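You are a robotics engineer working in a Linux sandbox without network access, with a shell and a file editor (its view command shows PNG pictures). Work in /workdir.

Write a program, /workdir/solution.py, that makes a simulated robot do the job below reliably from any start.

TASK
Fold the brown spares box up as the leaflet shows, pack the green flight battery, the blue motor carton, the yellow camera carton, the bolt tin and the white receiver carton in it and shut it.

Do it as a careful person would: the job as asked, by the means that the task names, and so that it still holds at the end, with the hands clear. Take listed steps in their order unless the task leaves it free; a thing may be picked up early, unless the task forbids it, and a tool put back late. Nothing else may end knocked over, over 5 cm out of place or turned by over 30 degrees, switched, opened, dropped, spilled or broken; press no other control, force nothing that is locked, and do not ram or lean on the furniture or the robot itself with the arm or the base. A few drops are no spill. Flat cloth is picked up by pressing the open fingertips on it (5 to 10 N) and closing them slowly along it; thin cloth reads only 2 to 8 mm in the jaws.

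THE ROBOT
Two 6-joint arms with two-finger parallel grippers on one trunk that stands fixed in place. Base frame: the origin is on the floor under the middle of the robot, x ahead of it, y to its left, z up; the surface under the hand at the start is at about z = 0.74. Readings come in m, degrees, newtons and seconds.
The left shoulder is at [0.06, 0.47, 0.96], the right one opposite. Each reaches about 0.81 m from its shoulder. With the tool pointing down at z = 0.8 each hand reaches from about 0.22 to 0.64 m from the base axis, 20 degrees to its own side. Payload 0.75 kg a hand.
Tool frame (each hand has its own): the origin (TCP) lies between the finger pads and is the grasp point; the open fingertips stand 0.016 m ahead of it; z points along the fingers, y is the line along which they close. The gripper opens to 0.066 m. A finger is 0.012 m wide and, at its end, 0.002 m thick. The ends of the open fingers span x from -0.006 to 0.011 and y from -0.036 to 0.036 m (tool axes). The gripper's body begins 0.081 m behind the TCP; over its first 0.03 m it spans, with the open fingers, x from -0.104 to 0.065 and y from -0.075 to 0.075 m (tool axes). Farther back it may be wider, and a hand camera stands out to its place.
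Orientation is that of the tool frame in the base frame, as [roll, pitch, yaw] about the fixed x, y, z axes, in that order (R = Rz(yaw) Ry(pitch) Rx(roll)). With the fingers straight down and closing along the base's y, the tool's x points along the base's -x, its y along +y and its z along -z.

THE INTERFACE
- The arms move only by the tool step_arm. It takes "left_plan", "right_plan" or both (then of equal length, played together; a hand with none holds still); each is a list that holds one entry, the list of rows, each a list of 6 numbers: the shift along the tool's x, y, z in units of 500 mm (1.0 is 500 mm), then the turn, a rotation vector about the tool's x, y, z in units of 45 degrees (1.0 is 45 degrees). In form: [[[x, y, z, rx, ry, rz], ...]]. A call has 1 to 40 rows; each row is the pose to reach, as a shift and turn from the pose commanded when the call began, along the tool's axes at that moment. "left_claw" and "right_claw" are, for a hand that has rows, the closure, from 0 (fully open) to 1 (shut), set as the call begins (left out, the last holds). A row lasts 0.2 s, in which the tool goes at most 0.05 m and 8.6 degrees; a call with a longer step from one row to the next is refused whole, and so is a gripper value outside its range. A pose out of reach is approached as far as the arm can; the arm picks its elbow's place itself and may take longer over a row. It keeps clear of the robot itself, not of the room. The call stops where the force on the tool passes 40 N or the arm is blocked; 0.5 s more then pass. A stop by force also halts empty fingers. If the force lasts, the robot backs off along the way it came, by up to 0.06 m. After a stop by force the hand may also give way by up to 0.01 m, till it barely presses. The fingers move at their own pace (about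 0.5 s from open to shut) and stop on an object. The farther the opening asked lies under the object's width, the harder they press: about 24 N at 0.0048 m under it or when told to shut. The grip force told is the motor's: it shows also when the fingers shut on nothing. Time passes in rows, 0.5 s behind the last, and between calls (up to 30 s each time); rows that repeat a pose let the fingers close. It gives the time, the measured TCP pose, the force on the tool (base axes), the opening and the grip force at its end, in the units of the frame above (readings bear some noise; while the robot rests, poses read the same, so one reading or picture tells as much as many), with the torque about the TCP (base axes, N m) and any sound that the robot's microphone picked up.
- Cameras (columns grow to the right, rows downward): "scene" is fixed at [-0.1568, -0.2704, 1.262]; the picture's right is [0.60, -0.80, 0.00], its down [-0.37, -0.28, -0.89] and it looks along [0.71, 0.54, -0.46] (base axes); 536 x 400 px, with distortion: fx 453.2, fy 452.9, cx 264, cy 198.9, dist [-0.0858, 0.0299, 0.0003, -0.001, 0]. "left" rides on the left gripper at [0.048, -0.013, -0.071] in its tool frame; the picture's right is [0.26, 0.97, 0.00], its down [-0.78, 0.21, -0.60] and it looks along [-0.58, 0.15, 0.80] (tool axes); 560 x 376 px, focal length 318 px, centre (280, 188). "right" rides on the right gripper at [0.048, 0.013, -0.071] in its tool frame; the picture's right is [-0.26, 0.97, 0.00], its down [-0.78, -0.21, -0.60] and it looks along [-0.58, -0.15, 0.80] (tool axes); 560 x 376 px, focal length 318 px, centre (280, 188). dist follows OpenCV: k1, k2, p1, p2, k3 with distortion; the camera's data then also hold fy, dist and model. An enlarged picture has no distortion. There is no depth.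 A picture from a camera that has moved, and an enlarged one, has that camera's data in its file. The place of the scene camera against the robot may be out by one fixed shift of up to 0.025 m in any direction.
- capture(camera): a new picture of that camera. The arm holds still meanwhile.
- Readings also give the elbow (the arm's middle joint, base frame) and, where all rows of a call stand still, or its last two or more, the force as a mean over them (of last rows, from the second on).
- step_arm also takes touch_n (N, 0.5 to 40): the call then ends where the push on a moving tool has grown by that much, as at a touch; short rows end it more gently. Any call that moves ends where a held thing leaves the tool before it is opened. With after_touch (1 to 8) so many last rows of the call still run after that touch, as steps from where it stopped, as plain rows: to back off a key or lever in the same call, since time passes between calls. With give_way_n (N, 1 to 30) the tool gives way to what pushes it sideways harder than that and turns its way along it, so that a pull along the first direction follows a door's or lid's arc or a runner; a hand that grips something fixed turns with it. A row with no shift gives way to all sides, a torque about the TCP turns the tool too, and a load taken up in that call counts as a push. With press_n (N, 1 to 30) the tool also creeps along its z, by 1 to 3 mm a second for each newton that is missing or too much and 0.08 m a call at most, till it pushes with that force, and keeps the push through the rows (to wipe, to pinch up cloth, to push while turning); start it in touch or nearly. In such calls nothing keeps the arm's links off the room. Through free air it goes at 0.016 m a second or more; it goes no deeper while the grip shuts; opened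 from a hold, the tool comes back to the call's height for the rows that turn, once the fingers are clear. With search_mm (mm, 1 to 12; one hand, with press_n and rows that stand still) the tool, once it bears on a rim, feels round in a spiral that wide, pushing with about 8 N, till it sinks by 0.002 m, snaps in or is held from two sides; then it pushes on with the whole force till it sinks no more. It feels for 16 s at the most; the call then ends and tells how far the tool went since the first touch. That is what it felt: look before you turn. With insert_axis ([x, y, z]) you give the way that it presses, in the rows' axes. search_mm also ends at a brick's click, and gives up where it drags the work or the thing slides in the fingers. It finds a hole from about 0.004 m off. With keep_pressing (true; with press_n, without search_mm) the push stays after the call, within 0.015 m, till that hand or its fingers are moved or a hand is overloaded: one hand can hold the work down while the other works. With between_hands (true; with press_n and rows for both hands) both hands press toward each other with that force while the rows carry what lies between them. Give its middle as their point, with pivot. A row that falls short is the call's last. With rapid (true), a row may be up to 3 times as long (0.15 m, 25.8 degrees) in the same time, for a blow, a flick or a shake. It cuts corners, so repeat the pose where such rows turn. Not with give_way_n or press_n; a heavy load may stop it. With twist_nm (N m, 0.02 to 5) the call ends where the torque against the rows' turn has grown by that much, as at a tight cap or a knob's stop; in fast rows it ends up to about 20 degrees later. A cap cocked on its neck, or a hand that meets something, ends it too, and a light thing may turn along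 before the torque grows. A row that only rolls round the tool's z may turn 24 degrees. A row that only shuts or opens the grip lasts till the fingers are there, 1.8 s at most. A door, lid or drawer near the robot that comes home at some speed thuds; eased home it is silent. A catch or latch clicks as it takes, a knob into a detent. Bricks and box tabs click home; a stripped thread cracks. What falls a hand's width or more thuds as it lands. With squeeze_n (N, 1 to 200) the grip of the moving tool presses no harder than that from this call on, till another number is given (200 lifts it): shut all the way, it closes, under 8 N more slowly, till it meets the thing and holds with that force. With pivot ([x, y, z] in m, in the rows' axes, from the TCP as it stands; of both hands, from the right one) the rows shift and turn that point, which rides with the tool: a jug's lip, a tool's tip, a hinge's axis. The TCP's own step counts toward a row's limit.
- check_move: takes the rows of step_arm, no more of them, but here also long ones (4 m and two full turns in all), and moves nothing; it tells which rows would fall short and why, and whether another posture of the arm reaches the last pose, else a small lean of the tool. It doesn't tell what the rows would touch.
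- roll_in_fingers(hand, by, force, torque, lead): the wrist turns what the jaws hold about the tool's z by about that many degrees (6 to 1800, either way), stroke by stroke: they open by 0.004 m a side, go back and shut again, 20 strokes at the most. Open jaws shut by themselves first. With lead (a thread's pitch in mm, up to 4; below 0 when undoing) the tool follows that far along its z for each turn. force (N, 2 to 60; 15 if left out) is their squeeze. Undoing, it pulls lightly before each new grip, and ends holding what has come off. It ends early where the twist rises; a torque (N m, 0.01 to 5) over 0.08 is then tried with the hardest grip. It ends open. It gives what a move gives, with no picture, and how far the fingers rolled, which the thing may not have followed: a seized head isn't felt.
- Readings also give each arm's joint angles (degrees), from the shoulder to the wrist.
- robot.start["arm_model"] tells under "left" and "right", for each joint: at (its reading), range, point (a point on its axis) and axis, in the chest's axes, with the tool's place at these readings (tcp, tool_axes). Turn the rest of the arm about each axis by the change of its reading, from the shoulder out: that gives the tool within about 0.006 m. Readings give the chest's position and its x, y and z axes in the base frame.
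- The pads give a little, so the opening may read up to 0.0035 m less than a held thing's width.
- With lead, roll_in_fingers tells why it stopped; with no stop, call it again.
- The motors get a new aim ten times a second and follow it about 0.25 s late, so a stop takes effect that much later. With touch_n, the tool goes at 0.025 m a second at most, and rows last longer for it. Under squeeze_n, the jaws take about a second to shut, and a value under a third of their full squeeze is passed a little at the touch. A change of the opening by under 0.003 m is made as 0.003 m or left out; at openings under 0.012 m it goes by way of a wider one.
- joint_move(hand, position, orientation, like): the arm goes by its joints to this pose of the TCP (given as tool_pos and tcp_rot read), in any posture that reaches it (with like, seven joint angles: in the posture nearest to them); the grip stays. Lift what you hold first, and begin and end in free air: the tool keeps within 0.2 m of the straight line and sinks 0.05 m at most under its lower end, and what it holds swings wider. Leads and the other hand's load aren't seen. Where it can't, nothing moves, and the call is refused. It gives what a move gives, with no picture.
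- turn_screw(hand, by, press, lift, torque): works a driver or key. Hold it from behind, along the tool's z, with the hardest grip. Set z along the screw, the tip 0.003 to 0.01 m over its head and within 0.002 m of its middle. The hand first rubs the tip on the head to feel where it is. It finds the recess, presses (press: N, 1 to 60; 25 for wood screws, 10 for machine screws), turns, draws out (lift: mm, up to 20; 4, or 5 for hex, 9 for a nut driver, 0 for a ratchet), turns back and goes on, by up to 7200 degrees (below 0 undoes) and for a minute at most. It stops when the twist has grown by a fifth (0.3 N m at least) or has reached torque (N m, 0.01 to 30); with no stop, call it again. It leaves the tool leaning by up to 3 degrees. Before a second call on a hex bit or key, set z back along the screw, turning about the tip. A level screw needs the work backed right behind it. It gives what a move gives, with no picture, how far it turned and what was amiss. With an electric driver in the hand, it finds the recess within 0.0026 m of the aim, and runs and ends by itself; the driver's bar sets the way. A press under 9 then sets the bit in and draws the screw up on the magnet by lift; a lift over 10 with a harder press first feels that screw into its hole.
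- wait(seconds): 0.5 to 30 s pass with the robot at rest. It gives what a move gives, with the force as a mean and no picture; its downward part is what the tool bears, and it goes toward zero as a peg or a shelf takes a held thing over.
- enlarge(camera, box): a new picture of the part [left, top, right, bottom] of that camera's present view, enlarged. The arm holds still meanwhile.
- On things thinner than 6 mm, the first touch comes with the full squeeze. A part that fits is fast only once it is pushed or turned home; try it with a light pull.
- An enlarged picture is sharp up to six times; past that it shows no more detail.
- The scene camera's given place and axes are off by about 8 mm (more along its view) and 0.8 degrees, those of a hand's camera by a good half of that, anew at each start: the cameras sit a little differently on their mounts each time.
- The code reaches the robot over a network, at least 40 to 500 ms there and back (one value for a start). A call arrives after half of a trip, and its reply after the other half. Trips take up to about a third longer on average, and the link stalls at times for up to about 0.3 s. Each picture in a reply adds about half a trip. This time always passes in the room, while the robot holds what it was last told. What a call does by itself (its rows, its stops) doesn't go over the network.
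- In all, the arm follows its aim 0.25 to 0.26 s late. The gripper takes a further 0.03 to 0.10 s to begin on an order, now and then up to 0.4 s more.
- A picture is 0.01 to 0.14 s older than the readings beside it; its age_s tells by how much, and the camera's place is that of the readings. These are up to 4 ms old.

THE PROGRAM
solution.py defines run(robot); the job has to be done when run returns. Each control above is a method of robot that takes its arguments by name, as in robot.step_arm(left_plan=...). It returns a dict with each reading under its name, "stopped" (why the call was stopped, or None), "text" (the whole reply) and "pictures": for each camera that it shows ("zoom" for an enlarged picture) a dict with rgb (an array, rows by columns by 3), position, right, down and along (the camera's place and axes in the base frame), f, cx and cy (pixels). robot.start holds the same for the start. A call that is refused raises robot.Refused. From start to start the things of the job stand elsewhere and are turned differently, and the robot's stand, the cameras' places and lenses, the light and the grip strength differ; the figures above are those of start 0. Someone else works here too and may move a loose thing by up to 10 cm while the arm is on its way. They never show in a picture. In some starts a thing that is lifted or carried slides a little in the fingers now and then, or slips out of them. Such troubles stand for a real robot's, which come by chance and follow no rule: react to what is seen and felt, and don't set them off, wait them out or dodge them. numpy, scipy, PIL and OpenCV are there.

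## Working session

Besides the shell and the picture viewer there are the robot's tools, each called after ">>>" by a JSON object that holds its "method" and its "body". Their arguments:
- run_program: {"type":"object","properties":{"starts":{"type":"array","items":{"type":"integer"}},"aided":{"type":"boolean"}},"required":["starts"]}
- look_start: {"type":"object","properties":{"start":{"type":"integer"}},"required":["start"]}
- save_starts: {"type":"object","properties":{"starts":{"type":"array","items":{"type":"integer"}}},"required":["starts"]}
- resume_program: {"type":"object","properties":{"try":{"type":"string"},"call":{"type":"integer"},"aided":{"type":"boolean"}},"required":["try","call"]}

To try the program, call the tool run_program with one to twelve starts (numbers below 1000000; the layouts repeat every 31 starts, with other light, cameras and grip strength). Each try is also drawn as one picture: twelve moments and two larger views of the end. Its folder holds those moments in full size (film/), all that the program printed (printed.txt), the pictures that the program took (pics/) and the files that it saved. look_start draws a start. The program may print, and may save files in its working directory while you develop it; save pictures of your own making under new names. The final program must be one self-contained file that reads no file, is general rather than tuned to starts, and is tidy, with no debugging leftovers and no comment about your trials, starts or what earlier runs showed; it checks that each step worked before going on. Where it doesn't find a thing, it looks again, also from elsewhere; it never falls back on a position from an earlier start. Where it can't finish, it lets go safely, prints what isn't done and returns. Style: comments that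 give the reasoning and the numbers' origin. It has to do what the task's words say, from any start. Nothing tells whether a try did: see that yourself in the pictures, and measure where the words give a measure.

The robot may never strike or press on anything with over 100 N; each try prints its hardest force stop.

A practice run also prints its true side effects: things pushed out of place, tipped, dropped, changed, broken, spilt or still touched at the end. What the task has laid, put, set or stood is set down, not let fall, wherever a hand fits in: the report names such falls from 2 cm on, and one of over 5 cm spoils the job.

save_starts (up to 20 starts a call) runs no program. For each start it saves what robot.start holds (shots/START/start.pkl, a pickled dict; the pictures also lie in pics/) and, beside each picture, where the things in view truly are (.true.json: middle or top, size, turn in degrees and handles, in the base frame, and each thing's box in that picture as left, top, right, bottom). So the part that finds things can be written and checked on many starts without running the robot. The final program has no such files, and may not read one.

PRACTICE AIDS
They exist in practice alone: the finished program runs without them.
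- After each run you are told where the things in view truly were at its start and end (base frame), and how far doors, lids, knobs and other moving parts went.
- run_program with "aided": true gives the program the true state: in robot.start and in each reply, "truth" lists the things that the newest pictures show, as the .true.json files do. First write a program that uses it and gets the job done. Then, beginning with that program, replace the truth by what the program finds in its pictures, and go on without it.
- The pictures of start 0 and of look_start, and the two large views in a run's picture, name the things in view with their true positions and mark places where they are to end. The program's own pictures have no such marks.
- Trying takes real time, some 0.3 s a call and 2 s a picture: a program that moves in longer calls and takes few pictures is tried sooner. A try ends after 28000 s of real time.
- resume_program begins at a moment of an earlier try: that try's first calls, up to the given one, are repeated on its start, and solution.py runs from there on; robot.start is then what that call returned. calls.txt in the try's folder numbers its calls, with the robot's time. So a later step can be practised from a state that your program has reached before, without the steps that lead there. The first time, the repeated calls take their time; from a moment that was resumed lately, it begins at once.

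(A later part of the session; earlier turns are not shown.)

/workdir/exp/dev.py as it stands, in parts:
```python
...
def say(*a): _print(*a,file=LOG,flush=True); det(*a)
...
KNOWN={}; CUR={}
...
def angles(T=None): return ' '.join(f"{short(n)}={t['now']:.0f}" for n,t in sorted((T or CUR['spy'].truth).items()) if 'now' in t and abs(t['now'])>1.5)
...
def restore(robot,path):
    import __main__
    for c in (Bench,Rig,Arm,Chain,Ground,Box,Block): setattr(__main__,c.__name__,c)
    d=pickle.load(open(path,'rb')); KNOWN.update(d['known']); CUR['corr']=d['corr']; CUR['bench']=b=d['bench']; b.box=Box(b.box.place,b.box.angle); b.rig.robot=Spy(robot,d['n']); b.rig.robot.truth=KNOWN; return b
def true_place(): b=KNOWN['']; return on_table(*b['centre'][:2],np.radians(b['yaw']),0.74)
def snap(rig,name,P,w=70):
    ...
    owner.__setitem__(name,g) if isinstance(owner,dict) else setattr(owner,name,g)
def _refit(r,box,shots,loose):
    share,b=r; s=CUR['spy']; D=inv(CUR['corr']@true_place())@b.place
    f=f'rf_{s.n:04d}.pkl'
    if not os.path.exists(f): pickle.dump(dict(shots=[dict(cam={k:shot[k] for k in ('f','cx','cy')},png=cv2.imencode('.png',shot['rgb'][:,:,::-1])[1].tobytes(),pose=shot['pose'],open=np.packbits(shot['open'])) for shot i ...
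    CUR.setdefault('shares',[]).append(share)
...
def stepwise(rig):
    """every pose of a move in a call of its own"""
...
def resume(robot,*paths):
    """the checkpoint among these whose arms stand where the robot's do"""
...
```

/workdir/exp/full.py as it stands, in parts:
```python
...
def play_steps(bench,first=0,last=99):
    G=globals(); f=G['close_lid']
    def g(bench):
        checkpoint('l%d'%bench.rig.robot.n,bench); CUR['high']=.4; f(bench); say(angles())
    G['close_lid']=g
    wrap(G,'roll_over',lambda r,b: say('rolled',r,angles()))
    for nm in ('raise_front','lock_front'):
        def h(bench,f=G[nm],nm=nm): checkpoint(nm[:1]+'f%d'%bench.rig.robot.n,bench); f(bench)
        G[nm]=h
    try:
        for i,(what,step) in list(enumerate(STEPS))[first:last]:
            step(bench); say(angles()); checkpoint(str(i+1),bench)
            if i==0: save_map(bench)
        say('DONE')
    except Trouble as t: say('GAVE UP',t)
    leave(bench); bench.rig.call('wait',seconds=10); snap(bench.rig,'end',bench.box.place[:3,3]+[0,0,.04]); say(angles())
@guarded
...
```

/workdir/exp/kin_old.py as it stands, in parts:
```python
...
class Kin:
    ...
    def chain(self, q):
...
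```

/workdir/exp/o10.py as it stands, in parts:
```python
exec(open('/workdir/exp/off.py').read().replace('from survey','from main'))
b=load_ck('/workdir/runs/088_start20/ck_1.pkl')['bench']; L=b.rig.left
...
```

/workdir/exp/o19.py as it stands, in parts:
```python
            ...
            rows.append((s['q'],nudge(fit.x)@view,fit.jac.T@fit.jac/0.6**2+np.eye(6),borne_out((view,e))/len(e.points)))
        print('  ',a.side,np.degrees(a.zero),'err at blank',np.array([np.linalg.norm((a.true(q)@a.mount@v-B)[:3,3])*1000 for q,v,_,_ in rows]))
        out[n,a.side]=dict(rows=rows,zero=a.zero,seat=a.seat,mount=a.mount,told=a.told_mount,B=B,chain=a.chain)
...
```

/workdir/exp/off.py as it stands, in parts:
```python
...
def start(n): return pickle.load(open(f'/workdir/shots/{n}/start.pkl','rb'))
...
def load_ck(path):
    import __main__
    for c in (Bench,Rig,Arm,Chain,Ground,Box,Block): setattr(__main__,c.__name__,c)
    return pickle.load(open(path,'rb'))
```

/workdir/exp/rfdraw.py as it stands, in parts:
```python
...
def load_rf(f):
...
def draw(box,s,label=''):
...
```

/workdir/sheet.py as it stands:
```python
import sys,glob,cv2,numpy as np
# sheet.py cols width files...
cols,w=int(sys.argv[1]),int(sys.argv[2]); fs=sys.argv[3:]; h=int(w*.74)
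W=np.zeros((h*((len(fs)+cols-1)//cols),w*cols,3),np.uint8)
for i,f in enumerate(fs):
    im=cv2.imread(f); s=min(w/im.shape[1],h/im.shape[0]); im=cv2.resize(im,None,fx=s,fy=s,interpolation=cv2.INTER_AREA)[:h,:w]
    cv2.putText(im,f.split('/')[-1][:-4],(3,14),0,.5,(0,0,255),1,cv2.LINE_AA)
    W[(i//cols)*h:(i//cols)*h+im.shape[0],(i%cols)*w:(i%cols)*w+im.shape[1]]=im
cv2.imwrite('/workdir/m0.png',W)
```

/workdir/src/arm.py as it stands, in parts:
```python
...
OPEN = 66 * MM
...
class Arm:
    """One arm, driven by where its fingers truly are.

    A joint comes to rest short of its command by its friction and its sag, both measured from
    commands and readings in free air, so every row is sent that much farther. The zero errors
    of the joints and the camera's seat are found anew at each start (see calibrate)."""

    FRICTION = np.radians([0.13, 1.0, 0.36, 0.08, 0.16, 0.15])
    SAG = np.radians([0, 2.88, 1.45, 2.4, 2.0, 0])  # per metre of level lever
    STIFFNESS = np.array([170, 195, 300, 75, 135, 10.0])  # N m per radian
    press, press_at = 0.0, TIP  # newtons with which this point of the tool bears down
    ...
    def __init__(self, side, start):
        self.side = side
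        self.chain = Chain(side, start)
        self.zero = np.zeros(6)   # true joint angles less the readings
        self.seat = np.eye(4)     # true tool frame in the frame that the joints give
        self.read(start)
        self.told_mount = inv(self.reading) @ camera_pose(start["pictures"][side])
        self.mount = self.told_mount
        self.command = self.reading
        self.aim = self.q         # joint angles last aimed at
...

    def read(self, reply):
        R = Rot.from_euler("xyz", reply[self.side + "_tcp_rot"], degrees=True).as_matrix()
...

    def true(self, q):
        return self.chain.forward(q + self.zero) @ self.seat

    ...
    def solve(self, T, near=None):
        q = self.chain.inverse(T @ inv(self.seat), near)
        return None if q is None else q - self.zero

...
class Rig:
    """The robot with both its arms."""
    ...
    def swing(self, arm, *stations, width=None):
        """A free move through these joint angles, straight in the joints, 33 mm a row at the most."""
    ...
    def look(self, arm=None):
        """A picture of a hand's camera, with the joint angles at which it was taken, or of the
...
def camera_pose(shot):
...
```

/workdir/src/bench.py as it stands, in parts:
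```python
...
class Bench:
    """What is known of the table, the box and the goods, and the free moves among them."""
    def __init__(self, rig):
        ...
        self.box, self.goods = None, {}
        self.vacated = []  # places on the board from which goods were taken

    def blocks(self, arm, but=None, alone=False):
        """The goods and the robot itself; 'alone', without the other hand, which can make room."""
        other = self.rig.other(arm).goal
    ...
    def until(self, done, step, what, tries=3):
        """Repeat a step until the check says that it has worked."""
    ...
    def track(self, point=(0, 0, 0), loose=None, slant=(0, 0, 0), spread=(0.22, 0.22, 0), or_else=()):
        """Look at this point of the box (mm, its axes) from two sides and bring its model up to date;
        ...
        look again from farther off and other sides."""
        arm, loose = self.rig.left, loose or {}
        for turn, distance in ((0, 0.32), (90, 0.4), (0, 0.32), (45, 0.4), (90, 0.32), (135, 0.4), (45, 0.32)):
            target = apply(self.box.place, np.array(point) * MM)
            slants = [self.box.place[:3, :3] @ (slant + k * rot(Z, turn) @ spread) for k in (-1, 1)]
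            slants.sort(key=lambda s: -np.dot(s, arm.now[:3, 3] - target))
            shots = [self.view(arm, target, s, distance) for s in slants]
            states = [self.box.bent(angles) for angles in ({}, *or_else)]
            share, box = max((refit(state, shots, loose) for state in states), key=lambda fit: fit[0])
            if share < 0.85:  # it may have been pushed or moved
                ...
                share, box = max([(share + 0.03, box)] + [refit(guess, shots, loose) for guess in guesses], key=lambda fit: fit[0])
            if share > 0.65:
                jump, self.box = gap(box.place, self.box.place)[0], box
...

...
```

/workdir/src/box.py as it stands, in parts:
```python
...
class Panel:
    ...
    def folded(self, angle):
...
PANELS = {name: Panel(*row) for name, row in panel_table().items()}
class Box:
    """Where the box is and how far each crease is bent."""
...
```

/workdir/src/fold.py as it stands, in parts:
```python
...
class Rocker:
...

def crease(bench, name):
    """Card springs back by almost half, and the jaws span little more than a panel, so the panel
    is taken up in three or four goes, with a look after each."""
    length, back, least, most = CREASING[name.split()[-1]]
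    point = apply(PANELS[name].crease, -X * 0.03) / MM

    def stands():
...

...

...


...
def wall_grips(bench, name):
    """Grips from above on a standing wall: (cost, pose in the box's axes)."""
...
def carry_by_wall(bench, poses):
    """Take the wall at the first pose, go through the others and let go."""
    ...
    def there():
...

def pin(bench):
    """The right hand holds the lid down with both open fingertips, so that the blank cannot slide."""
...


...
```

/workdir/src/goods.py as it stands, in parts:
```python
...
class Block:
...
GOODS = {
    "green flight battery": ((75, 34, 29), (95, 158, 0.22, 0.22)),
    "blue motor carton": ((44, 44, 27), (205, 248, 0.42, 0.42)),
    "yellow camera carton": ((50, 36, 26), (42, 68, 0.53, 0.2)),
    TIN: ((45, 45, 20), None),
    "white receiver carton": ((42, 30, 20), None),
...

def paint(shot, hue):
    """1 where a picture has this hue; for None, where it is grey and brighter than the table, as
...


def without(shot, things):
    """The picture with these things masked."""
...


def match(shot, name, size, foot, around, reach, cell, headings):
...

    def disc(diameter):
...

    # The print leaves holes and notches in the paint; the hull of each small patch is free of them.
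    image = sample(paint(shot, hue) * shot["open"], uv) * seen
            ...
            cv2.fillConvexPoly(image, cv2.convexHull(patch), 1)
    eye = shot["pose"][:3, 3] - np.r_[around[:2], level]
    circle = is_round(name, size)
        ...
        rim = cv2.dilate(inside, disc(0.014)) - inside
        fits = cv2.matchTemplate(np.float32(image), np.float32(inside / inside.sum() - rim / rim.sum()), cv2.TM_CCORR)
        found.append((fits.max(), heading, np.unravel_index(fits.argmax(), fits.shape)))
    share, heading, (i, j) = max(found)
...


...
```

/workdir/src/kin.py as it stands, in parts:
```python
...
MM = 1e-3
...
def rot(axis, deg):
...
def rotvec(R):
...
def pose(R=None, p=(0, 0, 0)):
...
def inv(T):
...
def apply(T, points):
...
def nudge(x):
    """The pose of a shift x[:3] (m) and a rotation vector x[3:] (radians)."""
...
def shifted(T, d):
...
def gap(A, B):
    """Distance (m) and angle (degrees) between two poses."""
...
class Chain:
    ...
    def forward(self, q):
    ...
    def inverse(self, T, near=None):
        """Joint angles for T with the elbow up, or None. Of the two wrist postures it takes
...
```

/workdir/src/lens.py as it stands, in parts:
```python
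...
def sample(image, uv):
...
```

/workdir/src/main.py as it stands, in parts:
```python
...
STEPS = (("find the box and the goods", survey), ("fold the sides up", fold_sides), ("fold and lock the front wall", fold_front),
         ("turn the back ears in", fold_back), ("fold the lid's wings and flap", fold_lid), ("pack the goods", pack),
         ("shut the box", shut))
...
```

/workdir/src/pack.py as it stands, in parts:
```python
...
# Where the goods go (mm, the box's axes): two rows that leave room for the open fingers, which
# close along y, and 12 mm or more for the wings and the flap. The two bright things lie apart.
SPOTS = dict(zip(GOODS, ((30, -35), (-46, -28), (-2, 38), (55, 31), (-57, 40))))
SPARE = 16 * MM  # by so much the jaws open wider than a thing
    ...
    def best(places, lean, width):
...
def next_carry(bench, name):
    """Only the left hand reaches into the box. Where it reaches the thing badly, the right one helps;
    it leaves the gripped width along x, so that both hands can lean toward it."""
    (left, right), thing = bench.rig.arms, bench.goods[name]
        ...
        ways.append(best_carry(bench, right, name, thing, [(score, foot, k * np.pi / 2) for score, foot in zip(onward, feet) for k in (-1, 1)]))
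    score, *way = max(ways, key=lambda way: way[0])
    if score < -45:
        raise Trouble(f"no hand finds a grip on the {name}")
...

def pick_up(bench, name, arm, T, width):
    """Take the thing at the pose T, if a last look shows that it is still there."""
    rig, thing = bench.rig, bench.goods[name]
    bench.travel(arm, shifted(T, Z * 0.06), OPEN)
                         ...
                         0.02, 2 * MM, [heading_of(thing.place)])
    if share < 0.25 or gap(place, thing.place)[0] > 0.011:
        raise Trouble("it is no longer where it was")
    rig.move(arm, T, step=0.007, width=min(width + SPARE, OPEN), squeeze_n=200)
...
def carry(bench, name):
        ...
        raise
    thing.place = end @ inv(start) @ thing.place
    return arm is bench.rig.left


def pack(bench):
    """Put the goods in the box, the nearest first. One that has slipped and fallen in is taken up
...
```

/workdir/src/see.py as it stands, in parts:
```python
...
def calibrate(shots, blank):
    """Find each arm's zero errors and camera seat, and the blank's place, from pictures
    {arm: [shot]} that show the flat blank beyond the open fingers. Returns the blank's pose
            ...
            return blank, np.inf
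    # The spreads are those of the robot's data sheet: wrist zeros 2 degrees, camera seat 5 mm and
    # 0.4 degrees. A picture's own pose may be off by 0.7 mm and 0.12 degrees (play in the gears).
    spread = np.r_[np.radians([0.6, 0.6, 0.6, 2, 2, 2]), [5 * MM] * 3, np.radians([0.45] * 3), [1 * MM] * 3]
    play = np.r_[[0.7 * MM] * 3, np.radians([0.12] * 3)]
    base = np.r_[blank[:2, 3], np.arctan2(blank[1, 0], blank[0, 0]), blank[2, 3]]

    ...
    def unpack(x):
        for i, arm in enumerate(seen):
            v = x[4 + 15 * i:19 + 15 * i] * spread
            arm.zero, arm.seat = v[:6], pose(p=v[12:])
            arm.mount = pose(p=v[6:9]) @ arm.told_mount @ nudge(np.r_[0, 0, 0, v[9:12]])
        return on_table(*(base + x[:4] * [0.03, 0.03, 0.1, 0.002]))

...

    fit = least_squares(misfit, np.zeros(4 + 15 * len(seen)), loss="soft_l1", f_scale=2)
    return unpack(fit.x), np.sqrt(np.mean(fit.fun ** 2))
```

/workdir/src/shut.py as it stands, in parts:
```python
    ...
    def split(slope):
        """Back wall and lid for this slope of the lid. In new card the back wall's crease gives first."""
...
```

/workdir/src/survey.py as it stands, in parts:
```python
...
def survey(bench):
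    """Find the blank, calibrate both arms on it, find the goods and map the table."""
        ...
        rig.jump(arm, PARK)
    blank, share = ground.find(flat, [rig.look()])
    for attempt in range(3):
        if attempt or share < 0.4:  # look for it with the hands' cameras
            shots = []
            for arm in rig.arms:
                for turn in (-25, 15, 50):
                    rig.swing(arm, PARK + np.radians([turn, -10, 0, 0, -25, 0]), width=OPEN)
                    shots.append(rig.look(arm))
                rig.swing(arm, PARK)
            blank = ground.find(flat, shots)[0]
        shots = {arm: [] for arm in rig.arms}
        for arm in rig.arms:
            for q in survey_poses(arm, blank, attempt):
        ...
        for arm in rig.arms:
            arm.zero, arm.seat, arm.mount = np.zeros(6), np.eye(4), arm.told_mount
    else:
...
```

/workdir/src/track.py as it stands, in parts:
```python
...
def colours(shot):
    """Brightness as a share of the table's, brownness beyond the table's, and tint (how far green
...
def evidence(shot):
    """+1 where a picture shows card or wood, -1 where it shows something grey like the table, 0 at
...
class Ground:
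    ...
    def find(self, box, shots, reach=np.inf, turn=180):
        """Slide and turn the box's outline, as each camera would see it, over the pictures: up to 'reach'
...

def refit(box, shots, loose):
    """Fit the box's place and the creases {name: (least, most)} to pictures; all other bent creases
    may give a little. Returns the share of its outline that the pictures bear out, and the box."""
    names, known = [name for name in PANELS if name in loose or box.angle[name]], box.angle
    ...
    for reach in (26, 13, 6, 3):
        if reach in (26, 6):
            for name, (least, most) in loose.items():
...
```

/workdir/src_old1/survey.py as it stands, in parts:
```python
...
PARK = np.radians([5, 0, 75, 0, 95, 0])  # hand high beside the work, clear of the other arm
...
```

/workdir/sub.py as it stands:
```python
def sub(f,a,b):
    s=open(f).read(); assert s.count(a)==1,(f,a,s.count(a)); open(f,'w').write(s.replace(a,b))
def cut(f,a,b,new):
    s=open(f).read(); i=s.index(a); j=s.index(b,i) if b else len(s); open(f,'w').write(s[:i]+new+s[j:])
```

```bash
cd /workdir && cat > e1.py <<'E'
from sub import *
f='src/arm.py'
sub(f,'''        self.seat = np.eye(4)     # true tool frame in the frame that the joints give
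        self.read(start)
        self.told_mount = inv(self.reading) @ camera_pose(start["pictures"][side])
        self.mount = self.told_mount
''','''XX''')
sub(f,'''        self.zero = np.zeros(6)   # true joint angles less the readings
XX''','''        self.read(start)
        self.told_mount = inv(self.reading) @ camera_pose(start["pictures"][side])
        self.correct(np.zeros(20))
''')
sub(f,'''    def read(self, reply):''','''    def correct(self, errors):
        """Take these errors into account: of the joints' zeros (6), of the camera's seat (6), of the
        fingers' seat (3), and of the arm's seat on the trunk (5: its turn is the first joint's zero)."""
        self.zero = errors[:6]
        self.mount = pose(p=errors[6:9]) @ self.told_mount @ nudge(np.r_[0, 0, 0, errors[9:12]])
        self.seat = pose(p=errors[12:15])
        self.stand = pose(p=self.chain.shoulder) @ nudge(np.r_[errors[15:], 0]) @ pose(p=-self.chain.shoulder)

    def read(self, reply):''')
sub(f,'''return self.chain.forward(q + self.zero) @ self.seat''','''return self.stand @ self.chain.forward(q + self.zero) @ self.seat''')
sub(f,'''self.chain.inverse(T @ inv(self.seat), near)''','''self.chain.inverse(inv(self.stand) @ T @ inv(self.seat), near)''')
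sub(f,'''The zero errors
    of the joints and the camera's seat are found anew at each start (see calibrate)."""''','''The errors
    of its build are found anew at each start (see calibrate)."""''')
f='src/see.py'
sub(f,'''    # The spreads are those of the robot's data sheet: wrist zeros 2 degrees, camera seat 5 mm and
    # 0.4 degrees. A picture's own pose may be off by 0.7 mm and 0.12 degrees (play in the gears).
    spread = np.r_[np.radians([0.6, 0.6, 0.6, 2, 2, 2]), [5 * MM] * 3, np.radians([0.45] * 3), [1 * MM] * 3]
    play = np.r_[[0.7 * MM] * 3, np.radians([0.12] * 3)]
''','''    # The spreads follow the robot's data sheet: the hand is off by some degrees, the camera's seat by
    # 5 mm and 0.4 degrees. A picture's own pose may be off by 0.5 mm and 0.1 degrees (play in the gears).
    spread = np.r_[np.radians([0.8, 0.6, 0.6, 2.4, 2, 2.2]), [5 * MM] * 3, np.radians([0.45] * 3),
                   [1 * MM] * 3, [3 * MM] * 3, np.radians([0.35] * 2)]
    play = np.r_[[0.5 * MM] * 3, np.radians([0.1] * 3)]
''')
sub(f,'''        for i, arm in enumerate(seen):
            v = x[4 + 15 * i:19 + 15 * i] * spread
            arm.zero, arm.seat = v[:6], pose(p=v[12:])
            arm.mount = pose(p=v[6:9]) @ arm.told_mount @ nudge(np.r_[0, 0, 0, v[9:12]])
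''','''        for arm, errors in zip(seen, x[4:].reshape(-1, len(spread))):
            arm.correct(errors * spread)
''')
sub(f,'np.zeros(4 + 15 * len(seen))','np.zeros(4 + len(spread) * len(seen))')
sub(f,'''Find each arm's zero errors and camera seat, and''','''Find the errors of each arm's build, and''')
f='src/survey.py'
cut(f,'''    blank, share = ground.find(flat, [rig.look()])''','''        shots = {arm: []''','''    for attempt in range(3):
        shots = [rig.look()]
        blank, share = ground.find(flat, shots)
        if share < 0.4 or attempt == 2:  # the hands' cameras help to look for it
            for arm in rig.arms:
                for turn in (-25, 15, 50):
                    rig.swing(arm, PARK + np.radians([turn, -10, 0, 0, -25, 0]), width=OPEN)
                    shots.append(rig.look(arm))
                rig.swing(arm, PARK)
            blank = ground.find(flat, shots)[0]
''')
sub(f,'''            arm.zero, arm.seat, arm.mount = np.zeros(6), np.eye(4), arm.told_mount''','''            arm.correct(np.zeros(20))''')
sub('exp/dev.py','''d=pickle.load(open(path,'rb')); KNOWN''','''Arm.stand=np.eye(4); d=pickle.load(open(path,'rb')); KNOWN''')
sub('exp/off.py','''    return pickle.load(open(path,'rb'))''','''    Arm.stand=np.eye(4); return pickle.load(open(path,'rb'))''')
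sub('exp/full.py','''snap(bench.rig,'end',''','''bench.box and snap(bench.rig,'end',''')
sub('exp/o19.py',"print('  ',a.side,np.degrees(a.zero),","print('  ',a.side,np.degrees(a.zero).round(1),((apply(a.stand,a.chain.shoulder)-a.chain.shoulder)*1000).round(1),np.degrees(rotvec(a.stand[:3,:3]))[:2],")
E
PYTHONPATH=. python3 e1.py; cd exp; (python3 o19.py 0 3 9 12 22 2 > /tmp/a.txt &  python3 o19.py 4 6 8 10 11 13 > /tmp/b.txt; wait); cat /tmp/a.txt /tmp/b.txt
```

```text
0 0.4 [1.02 2.3  0.51]
   left [ 1.   0.4 -0.3 -3.   0.1 -1.1] [-0.4 -1.5  0.6] [ 0.22 -0.09] err at blank [0.52 0.69 0.34 0.95 0.69 0.35 0.48]
   right [ 0.5 -0.  -0.4 -1.6  0.7  0.7] [ 0.3  1.4 -1.8] [0.09 0.18] err at blank [0.34 0.41 0.32 0.45 0.22 0.19 0.32]
3 0.43 [0.04 0.09 0.36]
   left [-0.6  0.5 -0.5  1.1  1.  -0.6] [0.7 0.8 0.5] [-0.14 -0.  ] err at blank [0.36 1.78 0.66 0.67 0.76 0.32 0.66]
   right [ 0.3  0.3 -0.2 -0.8 -0.  -1.5] [-0.7 -0.8 -1.4] [ 0.   -0.26] err at blank [0.22 0.47 0.41 0.8  0.48 0.24 0.27]
9 0.5 [ 4.55 -1.29  0.53]
   left [ 0.4  0.3 -0.5  0.2 -1.6  6.1] [-1.4  0.7 -0.8] [-0.04  0.01] err at blank [0.92 0.65 0.68 1.5  0.48 1.26 1.4 ]
   right [-1.6  0.1  0.2  2.3  1.4 -2.1] [ 1.3 -0.7 -0.4] [0.34 0.09] err at blank [0.54 0.44 0.58 0.5  0.58 0.31 0.23]
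12 0.47 [-4.73  6.47  0.03]
   left [ 0.4  0.8  0.1 -3.3  2.1 -1.6] [ 0.1 -1.2  0.6] [ 0.18 -0.6 ] err at blank [0.65 1.06 1.39 0.38 0.92 0.77 0.19]
   right [ 0.5 -0.1  0.3 -0.3 -0.4  2.1] [-0.1  1.1 -0.7] [ 0.1 -0. ] err at blank [0.45 0.65 0.48 0.85 0.49 0.24 0.51]
22 0.48 [-1.69 -4.68 -0.03]
   left [-0.3  0.6 -0.5  2.3  0.6 -1.6] [0.4 0.5 0.9] [-0.2  -0.11] err at blank [0.8  1.69 1.21 0.36 0.67 0.16 0.6 ]
   right [ 0.1 -0.2  0.7 -2.1  1.3 -2.1] [-0.4 -0.5 -0.8] [-0.19 -0.16] err at blank [0.25 0.55 0.26 0.74 1.38 0.53 0.57]
2 0.42 [-2.14  2.05  0.17]
   left [-0.8  0.1 -0.1  1.7  0.8 -1.6] [0.6 1.7 0.3] [-0.1   0.07] err at blank [1.64 0.3  0.8  0.6  0.54 0.51 0.68]
   right [-0.1 -0.2  0.3  0.8 -0.9  2.3] [-0.5 -1.7 -0.7] [0.31 0.2 ] err at blank [0.28 0.58 0.52 0.54 0.83 0.33 0.33]
4 0.47 [ 6.28 -0.07  0.08]
   left [ 1.   0.5 -0.4 -1.5 -2.4  1.1] [-1.6  0.   0.8] [0.18 0.  ] err at blank [0.65 1.41 1.62 0.73 0.96 0.57 0.98]
   right [-1.   0.2  0.3  1.2  1.2  1.3] [ 1.5 -0.  -1. ] [ 0.03 -0.35] err at blank [0.64 0.12 0.66 1.16 0.73 0.19 0.17]
6 0.49 [-4.85  8.92  0.25]
   left [ 0.6  0.3 -0.1 -4.   1.3 -1. ] [-1.2  0.7  0.1] [ 0.39 -0.09] err at blank [1.6  1.39 0.7  0.4  1.31 0.51 0.51]
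   right [-1.   0.1  0.1  4.8 -0.5 -1.1] [ 1.2 -0.8 -0.6] [ 0.4  -0.06] err at blank [0.58 0.78 0.96 0.27 0.35 0.41 0.63]
8 0.47 [-1.4   3.38  0.25]
   left [ 0.5 -0.1 -0.3 -2.2  0.6 -1.4] [-0.4 -0.5  0.2] [0.15 0.42] err at blank [0.72 0.69 0.28 1.04 0.82 0.55 0.95]
   right [-0.1 -0.2  0.2  0.4 -0.1 -2.7] [ 0.4  0.5 -0.8] [0.25 0.15] err at blank [0.58 0.32 0.18 0.83 0.56 0.42 0.39]
10 0.47 [-4.79  4.58  0.01]
   left [-0.2 -0.1  0.2 -0.5  1.6  1.2] [-0.   1.8  1.1] [0.1  0.25] err at blank [0.86 0.43 1.17 1.98 1.06 0.69 0.64]
   right [-0.3 -0.3 -0.2  2.3  0.4  1.7] [ 0.1 -1.8 -1.1] [0.31 0.55] err at blank [0.4  0.36 0.28 0.73 0.91 0.59 0.34]
11 0.52 [ 6.52 -1.16  0.16]
   left [-0.3 -0.  -0.3  1.1 -1.2  2.3] [0.5 0.1 0.1] [-0.03  0.29] err at blank [2.03 0.81 1.02 1.04 0.76 0.48 0.71]
   right [ 0.4 -0.1  0.2 -2.2 -1.3  1.6] [-0.6 -0.1 -0.5] [0.11 0.13] err at blank [0.19 0.33 0.4  0.17 0.59 0.61 0.4 ]
13 0.51 [-1.38  3.03  0.68]
   left [-1.5  0.5 -0.7  4.1  1.7  0.2] [ 0.8  3.8 -1. ] [-0.29 -0.17] err at blank [2.33 0.44 0.73 2.75 0.89 0.85 0.25]
   right [-0.3  0.  -0.1  1.7 -0.5 -2.4] [-0.7 -3.9 -0.6] [0.21 0.02] err at blank [0.29 0.48 0.85 0.86 0.52 0.6  0.66]
```

```bash
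cd /workdir
cat exp/o18.py; W=220 ./dt 092 0 'lift_lid|take_panel<lift|CK' | tail -22; W=150 ./lg 092 0 | tail -32
```

```text
from off import *
from main import *
import time
def hinge(point,axis,a): R=rot(axis,a); return pose(R,point-R@point)
for f in sorted(glob.glob('/workdir/runs/09[02]_start*/ck_5.pkl')):
    b=load_ck(f)['bench']; box=b.box=Box(b.box.place,b.box.angle); arm=b.rig.left
    pivot,axis=box.crease("back wall")[:3,3],box.place[:3,0]
    out=[]
    for top in (70,80,90):
        def poses(G): return [shifted(box.place@G,Z*.06)]+[hinge(pivot,axis,-a)@box.place@G for a in np.linspace(0,top,8)]
        try: G,s=b.best(arm,[(c,poses(G),G) for c,G in wall_grips(b,'front wall')],'x',.03); out.append(round(s))
        except Trouble: out.append(None)
    res=[]
    for bw in (0,15,25):
        b.box=box.bent({'back wall':bw}); b.vacated=[]; r=[]
        name=min(GOODS,key=lambda n:b.goods[n].place[0,3]); thing=b.goods[name]
        inside=[(0,spot_of(b.box,name),heading_of(b.box.place)+t) for t in (0,np.pi)]
        direct=best_carry(b,arm,name,thing,inside)[0]
        feet=relays(b,name)
        on=[best_carry(b,arm,name,Block(pose(spin(2,np.pi/2),foot),thing.size),inside)[0] for foot in feet[:5]]
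        res.append(f"{direct:.0f}/{max(on,default=-999):.0f}")
    print(f[14:-9],box.place[:2,3],out,res,flush=True)
CK 1 78 181s
CK 2 240 471s
CK lf346 346 686s
CK rf346 346 686s
CK 3 400 790s
CK 4 436 888s
CK 5 657 1275s
CK 6 858 1727s
CK l902 902 1875s
CK l932 932 1939s
CK l940 940 1965s
 hover 0.73 [-2. -4.]
 796 1583s carried tin False in box [ 36. 427. 10.] yaw 9
 799 1593s spot bolt 0.94 e [-0.5 -1.6 0. ] -6 @[361. -1. 750.]
 hover 0.88 [0. 0.]
 812 1618s carried tin True in box [53. 31. 13.] yaw 5
 816 1624s fit 0.98 e -0,1,-0.1 @421,426,177
 818 1628s spot bolt 0.94 e [-0.4 -1.4 3. ] -2 @[364. 396. 753.]
 820 1638s spot white 0.98 e [ 0.7 -1.9 0. ] 1 @[618. -67. 756.]
 hover 0.92 [-2. -2.]
 836 1682s carried receiver False in box [ 37. 427. 10.] yaw 3
 839 1690s spot white 1.00 e [ 0.5 -1.6 0. ] 0 @[360. 0. 750.]
 hover 0.88 [-2. -2.]
 852 1715s carried receiver True in box [-58. 40. 13.] yaw 0
 856 1723s fit 1.06 e 0,2,0.0 @420,426,177
 858 1727s spot white 0.94 e [-0.6 -1.8 3. ] 0 @[475. 381. 753.]
FW=90 IW=98 LBE=94 LFE=90 LS=89 RBE=89 RS=89 WT=82
CK 6 858 1727s
 869 1759s fit 1.00*4 e -0,1,0.3 @419,435,177 BW 3/3 L -0/0?
 880 1798s fit 1.00*4 e -0,1,-0.3 @417,441,178 BW 4/5 L -1/-1?
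 891 1837s fit 1.01*4 e 0,2,0.1 @414,443,178 BW 8/9 L 1/1?
 902 1875s fit 1.02*4 e 0,2,-0.6 @415,443,178 BW 27/27 L 2/2
CK l902 902 1875s
FW=90 IW=97 LFE=90 LLW=90 L=85 LF=91 RFE=90 RLW=88 WT=82
 932 1939s fit 0.99*4 e 0,1,0.3 @414,432,178 BW 86/87 L 86/85
CK l932 932 1939s
FW=90 IW=97 LFE=90 LLW=90 L=86 LF=91 RFE=90 RLW=88 WT=82
 940 1965s fit 0.99*4 e 0,1,0.3 @414,432,178 BW 86/87 L 87/86
CK l940 940 1965s
FW=90 IW=97 LFE=90 LLW=90 L=86 LF=91 RFE=90 RLW=88 WT=82
 948 1990s fit 0.98*4 e 0,3,0.3 @414,429,178 BW 90/87 L 84/86
GAVE UP could not shut the lid
BW=87 FW=90 IW=97 LLW=90 LS=89 L=86 LF=91 RBE=89 RLW=88 RS=89 WT=82
```

```bash
cd /workdir && W=150 ./lg 092 8 | tail -12; W=150 ./lg 092 11 | tail -12; for s in 2 3 9; do W=150 ./lg 092 $s | tail -6; done; ls runs/092_start8/rf* | tail -4;  ls runs/092_start11/rf* | tail -4
```

```text
CK 6 829 1856s
 840 1891s fit 1.02*4 e -0,0,0.1 @421,439,178 BW 23/23 L -1/-1?
CK l840 840 1891s
FW=90 IW=96 LFE=90 LLW=90 L=93 LF=87 RFE=90 RLW=89 WT=83
 872 1966s fit 0.82*12 e 1,2,-0.2 @418,427,178 BW 87/88 L 85/93
CK l872 872 1966s
FW=90 IW=96 LFE=90 LLW=90 L=93 LF=87 RFE=90 RLW=89 WT=83
 881 2014s fit 0.80*12 e 5,-2,-90.1 @414,430,88 BW 90/88 L 97/93
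BW=88 LBE=90 L=93 LF=87 RBE=90 RFE=90 RLW=89 RS=89 WT=83
CK 7 881 2014s
DONE
BW=88 FW=90 IW=96 LLW=90 LS=89 L=93 LF=87 RBE=90 RLW=89 RS=89 WT=83
 814 1900s fit 1.08 e -2,0,-0.0 @418,438,177
 816 1905s spot white 0.95 e [ 0.4 -0.5 3. ] 0 @[468. 397. 753.]
FW=90 IW=96 LBE=91 LFE=90 LS=89 RBE=88 RFE=90 RS=89
CK 6 816 1905s
 827 1939s fit 1.06*4 e -2,0,-0.9 @417,442,177 BW 17/17 L -2/-1?
CK l827 827 1939s
FW=90 IW=95 LFE=90 LLW=89 LS=89 L=92 LF=87 RFE=90 WT=84
 859 2016s fit 0.76*12 e -1,1,-0.1 @415,431,177 BW 87/88 L 91/92
BW=88 LBE=90 L=92 LF=87 RBE=90 RFE=90 RLW=89 RS=89 WT=84
CK 7 859 2016s
DONE
BW=88 FW=90 IW=95 LLW=89 LS=89 L=92 RBE=90 RLW=89 RS=89 WT=84
FW=90 IW=98 LFE=90 LLW=88 LS=89 L=93 LF=87 RFE=90 WT=82
 887 1711s fit 1.02*4 e -0,1,0.6 @425,409,177 BW 88/88 L 91/93
BW=88 LBE=90 L=93 LF=87 RBE=90 RFE=90 RLW=88 RS=89 WT=82
CK 7 887 1711s
DONE
BW=88 FW=90 IW=98 LLW=88 LS=89 L=93 RBE=90 RLW=88 RS=89 WT=82
FW=90 IW=97 LFE=90 LLW=88 LS=89 L=92 LF=88 RLW=88 WT=82
 849 1744s fit 0.97*4 e -1,-1,-0.5 @421,381,174 BW 87/88 L 90/92
BW=88 FW=90 IW=97 LBE=90 L=92 LF=88 RBE=90 RLW=88 RS=89 WT=82
CK 7 849 1744s
DONE
BW=88 FW=90 IW=97 LS=89 L=92 LF=88 RLW=88 RS=89 WT=82
FW=90 IW=98 LFE=90 LLW=89 LS=89 L=92 LF=87 RFE=90 WT=82
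 902 1794s fit 1.07*4 e 1,1,-0.3 @421,501,179 BW 88/88 L 90/92
BW=88 LBE=90 L=92 LF=87 RBE=90 RFE=90 RLW=88 RS=89 WT=82
CK 7 902 1794s
DONE
BW=88 FW=90 IW=98 LLW=89 LS=89 L=92 RBE=90 RFE=90 RLW=88 RS=89 WT=82
runs/092_start8/rf_0827.pkl
runs/092_start8/rf_0840.pkl
runs/092_start8/rf_0872.pkl
runs/092_start8/rf_0881.pkl
runs/092_start11/rf_0775.pkl
runs/092_start11/rf_0814.pkl
runs/092_start11/rf_0827.pkl
runs/092_start11/rf_0859.pkl
```

```bash
cd /workdir/exp && cat > o21.py <<'E'
from rfdraw import *
SH={"back wall":87.5,"lid":92.5,"lid flap":87,"left lid wing":89,"right lid wing":89}
rows=[]
for f in sys.argv[1:]:
    d,shots=load_rf('/workdir/runs/'+f); b=Box(d['true'],d['angle']|SH)
    r=[]
    for s in shots:
        r+= [draw(b,s,f),cv2.cvtColor(np.uint8(evidence(s)*127+128),cv2.COLOR_GRAY2BGR)]
    rows.append(np.hstack(r))
    for loose in ({},d['loose']):
        share,c=refit(b,shots,loose); print(f,round(share,2),round(c.angle['back wall']),round(c.angle['lid']),(inv(d['true'])@c.place)[:3,3]*1000)
cv2.imwrite('/workdir/m0.png',cv2.resize(np.vstack(rows),None,fx=.7,fy=.7,interpolation=cv2.INTER_AREA))
E
python3 o21.py 092_start8/rf_0872.pkl 092_start11/rf_0859.pkl 092_start2/rf_0887.pkl
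```

```text
092_start8/rf_0872.pkl 1.0 87 91 [0.94 1.41 0.  ]
092_start8/rf_0872.pkl 0.69 88 74 [0.98 2.23 0.  ]
092_start11/rf_0859.pkl 1.02 87 91 [-1.38  0.84  0.  ]
092_start11/rf_0859.pkl 0.74 87 83 [-1.36  0.87  0.  ]
092_start2/rf_0887.pkl 1.01 87 91 [-0.13  0.44  0.  ]
092_start2/rf_0887.pkl 0.74 89 84 [-0.08  1.61  0.  ]
```

View /workdir/m0.png

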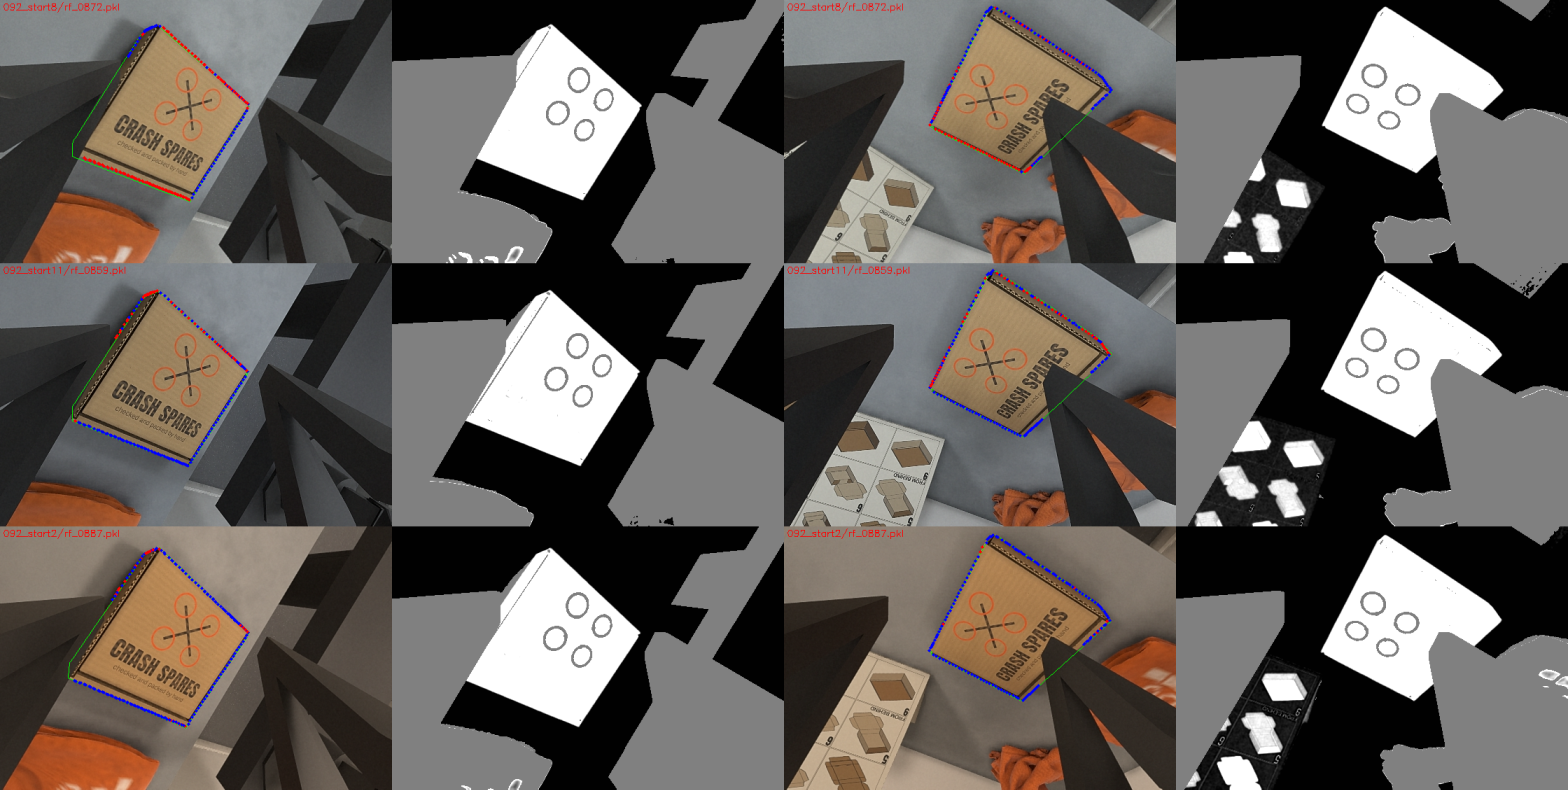

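```bash
cd /workdir && W=150 ./lg 092 13 | tail -34 | head -16; ls runs/092_start13/pics/*.png | tail -8 | xargs -n1 basename | tr '\n' ' '; python3 sheet.py 2 560 $(ls runs/092_start13/pics/*left.png | tail -4)
```

```text
 hover 0.40 [ 2. 20.]
 PRINT pack the white receiver carton: it is no longer where it was
 WITHDRAW left Trouble('it is no longer where it was')
 634 1170s spot white 1.00 e [ 0.1 -0.3 0. ] 1 @[359. -1. 750.]
 hover 0.40 [ 2. 20.]
 PRINT pack the white receiver carton: it is no longer where it was
 WITHDRAW left Trouble('it is no longer where it was')
 641 1181s spot white 0.98 e [ 0.1 -0.3 0. ] 1 @[359. -1. 750.]
 hover 0.42 [ 8. 20.]
 PRINT pack the white receiver carton: it is no longer where it was
 WITHDRAW left Trouble('it is no longer where it was')
 649 1194s spot white 0.98 e [ 0.1 -0.3 0. ] 1 @[359. -1. 750.]
 hover 0.41 [ 6. 20.]
 PRINT pack the white receiver carton: it is no longer where it was
 WITHDRAW left Trouble('it is no longer where it was')
 656 1205s spot white 0.99 e [ 0.1 -0.3 0. ] 1 @[359. -1. 750.]
719_left.png 722_left.png 726_left.png 729_left.png 733_left.png 736_left.png 745_scene.png 746_zoom.png 
```

View /workdir/m0.png

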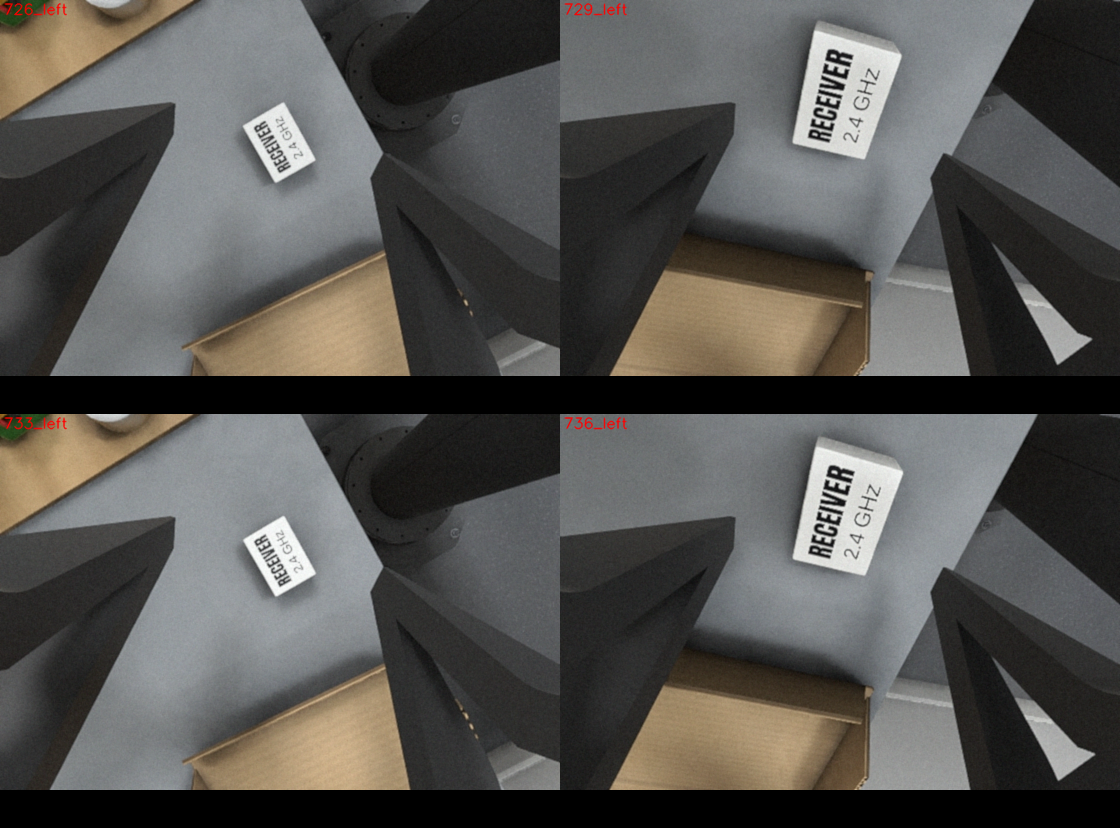

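```bash
cd /workdir && cat > e1.py <<'E'
from sub import *
f='src/goods.py'
cut(f,'def paint(shot','def without','''def paints(shot, hue):
    """Masks of where a picture has this hue. For None, of where it is grey and brighter than the table, as the
    tops of the tin (1.3 to 1.5 times) and of the white carton (1.6) are; two, since the light is uneven."""
    if hue is None:
        light, brown, tint = colours(shot)
        return [(light > least) & (np.abs(brown) < 0.05) & (np.abs(tint) < 0.06) for least in (1.16, 1.42)]
    h, s, v = cv2.split(cv2.cvtColor(np.float32(cv2.GaussianBlur(shot["rgb"], (3, 3), 0)), cv2.COLOR_RGB2HSV))
    return [(h > hue[0]) & (h < hue[1]) & (s > np.interp(h, hue[:2], hue[2:])) & (v > 50)]


''')
cut(f,'''    # The print leaves holes''','''    eye = shot["pose"]''','''    def laid(mask):
        """The print leaves holes and notches in the paint; the hull of each small patch is free of them."""
        image = sample(np.float32(mask * shot["open"]), uv) * seen
        image = cv2.morphologyEx(np.uint8(image > 0.4), cv2.MORPH_CLOSE, disc(0.008))
        for patch in cv2.findContours(image, cv2.RETR_EXTERNAL, cv2.CHAIN_APPROX_SIMPLE)[0]:
            if cv2.minEnclosingCircle(patch)[1] * cell < 0.06:
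                cv2.fillConvexPoly(image, cv2.convexHull(patch), 1)
        return np.float32(image)

    images = [laid(mask) for mask in paints(shot, hue)]
''')
sub(f,'''        fits = cv2.matchTemplate(np.float32(image), np.float32(inside / inside.sum() - rim / rim.sum()), cv2.TM_CCORR)
''','''        stencil = np.float32(inside / inside.sum() - rim / rim.sum())
        fits = np.max([cv2.matchTemplate(image, stencil, cv2.TM_CCORR) for image in images], axis=0)
''')
f='src/track.py'
sub(f,'''def refit(box, shots, loose):
    """Fit the box's place and the creases {name: (least, most)} to pictures; all other bent creases
    may give a little. Returns the share of its outline that the pictures bear out, and the box."""''',
'''def refit(box, shots, loose, search=True):
    """Fit the box's place and the creases {name: (least, most)} to pictures, with a 'search' over their
    whole range or from where they are; all other bent creases may give a little. Returns the share of
    its outline that the pictures bear out, and the box."""''')
sub(f,'if reach in (26, 6):','if search and reach in (26, 6):')
f='src/bench.py'
cut(f,'''            share, box = max((refit(state''','''            if share > 0.65:''','''            fits = [refit(state, shots, loose) for state in states]
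            if loose and max(fits, key=rating)[0] < 0.95:  # an edge that moves along the line of sight misleads the search
                fits.append(refit(self.box, shots, loose, search=False))
            share, box = max(fits, key=rating)
            if share < 0.85:  # it may have been pushed or moved
                guesses = [Box(shifted(self.box.place, rot(Z, a) @ X * 0.02), (box if or_else else self.box).angle) for a in range(0, 360, 90)]
                guesses += [Box(self.ground.find(state, shots, 0.14, 72)[0], state.angle) for state in states]
                share, box = max([(share + 0.03, box)] + [refit(guess, shots, loose) for guess in guesses], key=rating)
''')
sub(f,'''        arm, loose = self.rig.left, loose or {}
''','''        arm, loose = self.rig.left, loose or {}

        def rating(fit):
            """Shut, the box is almost square; a large turn has to be borne out well."""
            return fit[0] - gap(fit[1].place, self.box.place)[1] / 600

''')
sub(f,'''        self.vacated = []  # places on the board from which goods were taken
''','''        self.vacated = []  # places on the board from which goods were taken
        self.relayed = []  # the goods that the right hand has carried, once for each time
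        self.doubted = None  # the thing that seemed to be gone when the hand last came for it
''')
f='src/pack.py'
sub(f,'''close along y, and 12 mm or more for the wings and the flap. The two bright things lie apart.
SPOTS = dict(zip(GOODS, ((30, -35), (-46, -28), (-2, 38), (55, 31), (-57, 40))))''','''close along y, and 12 mm or more for the wings and the flap. The two bright things lie apart, and the
# heavy ones at the back, where they hold the floor down while the back wall is raised.
SPOTS = dict(zip(GOODS, ((30, 36), (-46, 30), (-2, -35), (55, -29), (-57, -37))))''')
sub(f,'''    it leaves the gripped width along x, so that both hands can lean toward it."""''','''    it leaves the gripped width along x, so that both hands can lean toward it. To help once more
    with the same thing, it has to gain much."""''')
sub(f,'''    score, *way = max(ways, key=lambda way: way[0])
    if score < -45:''','''    score, *way = max(ways, key=lambda way: way[0] - 8 * bench.relayed.count(name) * (way[1] is right))
    if score < -45:''')
cut(f,'''    """Take the thing at the pose T, if''','''    rig, thing''','''    """Take the thing at the pose T, if a last look shows that it is still there. That look is a poor
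    one, from so near, and does not count twice in a row against the good one that went before."""
''')
sub(f,'''    if share < 0.25 or gap(place, thing.place)[0] > 0.011:
        raise''','''    gone = share < 0.25 or gap(place, thing.place)[0] > 0.011
    bench.doubted = name if gone and bench.doubted != name else None
    if bench.doubted:
        raise''')
sub(f,'''    thing.place = end @ inv(start) @ thing.place
''','''    thing.place = end @ inv(start) @ thing.place
    if arm is bench.rig.right:
        bench.relayed.append(name)
''')
f='src/fold.py'
sub(f,'''def pin(bench):''','''def soften_back(bench):
    """A new crease resists most over its first 30 degrees, more than the goods weigh: the lid would lift the
    packed box instead. So the empty box is tipped over the back wall's crease once, with the lid on the
    table. From 50 degrees, the lid's own weight lays it flat again."""
    tipped = False

    def go():
        nonlocal tipped
        way = [shifted(bench.box.place @ PANELS["back wall"].folded(-a), Z * min(a / 4, 3) * MM) for a in (0, 12, 25, 38, 50, 38, 25, 12, 0)]
        options = [(cost, [shifted(way[0] @ G, Z * 0.06)] + [B @ G for B in way], G) for cost, G in wall_grips(bench, "front wall")]
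        G = bench.best(bench.rig.left, options, "take the front wall", 30 * MM)[0]
        carry_by_wall(bench, [B @ G for B in way])
        tipped = True

    bench.until(lambda: bench.track((0, 60, 0), {"back wall": (0, 21)}) and tipped, go, "crease the back wall")


def pin(bench):''')
f='src/main.py'
sub(f,'''        crease(bench, name)


STEPS''','''        crease(bench, name)
    soften_back(bench)


STEPS''')
sub(f,'''"fold the lid's wings and flap"''','''"crease the lid's wings, its flap and the back wall"''')
f='exp/dev.py'
sub(f,'def _refit(r,box,shots,loose):','def _refit(r,box,shots,loose,**k):')
sub(f,'''Arm.stand=np.eye(4); d=pickle.load(open(path,'rb')); KNOWN''','''Arm.stand=np.eye(4); Bench.relayed=[]; Bench.doubted=None; d=pickle.load(open(path,'rb')); KNOWN''')
sub('exp/off.py','Arm.stand=np.eye(4);','Arm.stand=np.eye(4); Bench.relayed=[]; Bench.doubted=None;')
E
PYTHONPATH=. python3 e1.py; grep -n "paint(" src/*.py exp/*.py | head; cat exp/x91.py; cat b; cat > exp/x93.py <<'E'
from full import *
@guarded
def run(robot):
    b=resume(robot,'092_start*/ck_5.pkl'); stepwise(b.rig); soften_back(b); say(angles()); Rig.move=MOVE; CUR['high']=.12
    G=globals(); f=G['lift_lid']
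    def g(bench):
        stepwise(b.rig); f(bench); Rig.move=MOVE; bench.rig.look(bench.rig.left)
    G['lift_lid']=g
    play_steps(b,5)
MOVE=Rig.move
E
cat build.py
```

```text
exp/o11.py:4:p=paint(s,GOODS['yellow camera carton'][1])
from dev import *
@guarded
def run(robot):
    b=resume(robot,'090_start20/ck_rf374.pkl')
    wrap(globals(),'roll_over',lambda r,b: say('rolled',r,angles()))
    try: lock_front(b)
    except Trouble as t: say('GAVE UP',t)
    unpin(b); checkpoint('3',b)
    name="right lid wing"
    slide(b, "front wall", 0.42, [(-60, -140), (60, -140), (-155, 245), (155, 245), (0, 385)], name)
    crease(b,name)
    say(angles())
#!/bin/bash
cd /workdir; python3 build.py $(cat parts.txt) exp/dev.py "$@"; python3 -c "import ast;ast.parse(open('solution.py').read())"
import sys,re
# usage: build.py part1.py part2.py ... -> solution.py
out=[]
for f in sys.argv[1:]:
    t=open(f).read()
    t=re.sub(r'(?m)^from \w+ import \*.*\n','',t)
    out.append(t)
open('/workdir/solution.py','w').write('\n\n'.join(out))
```

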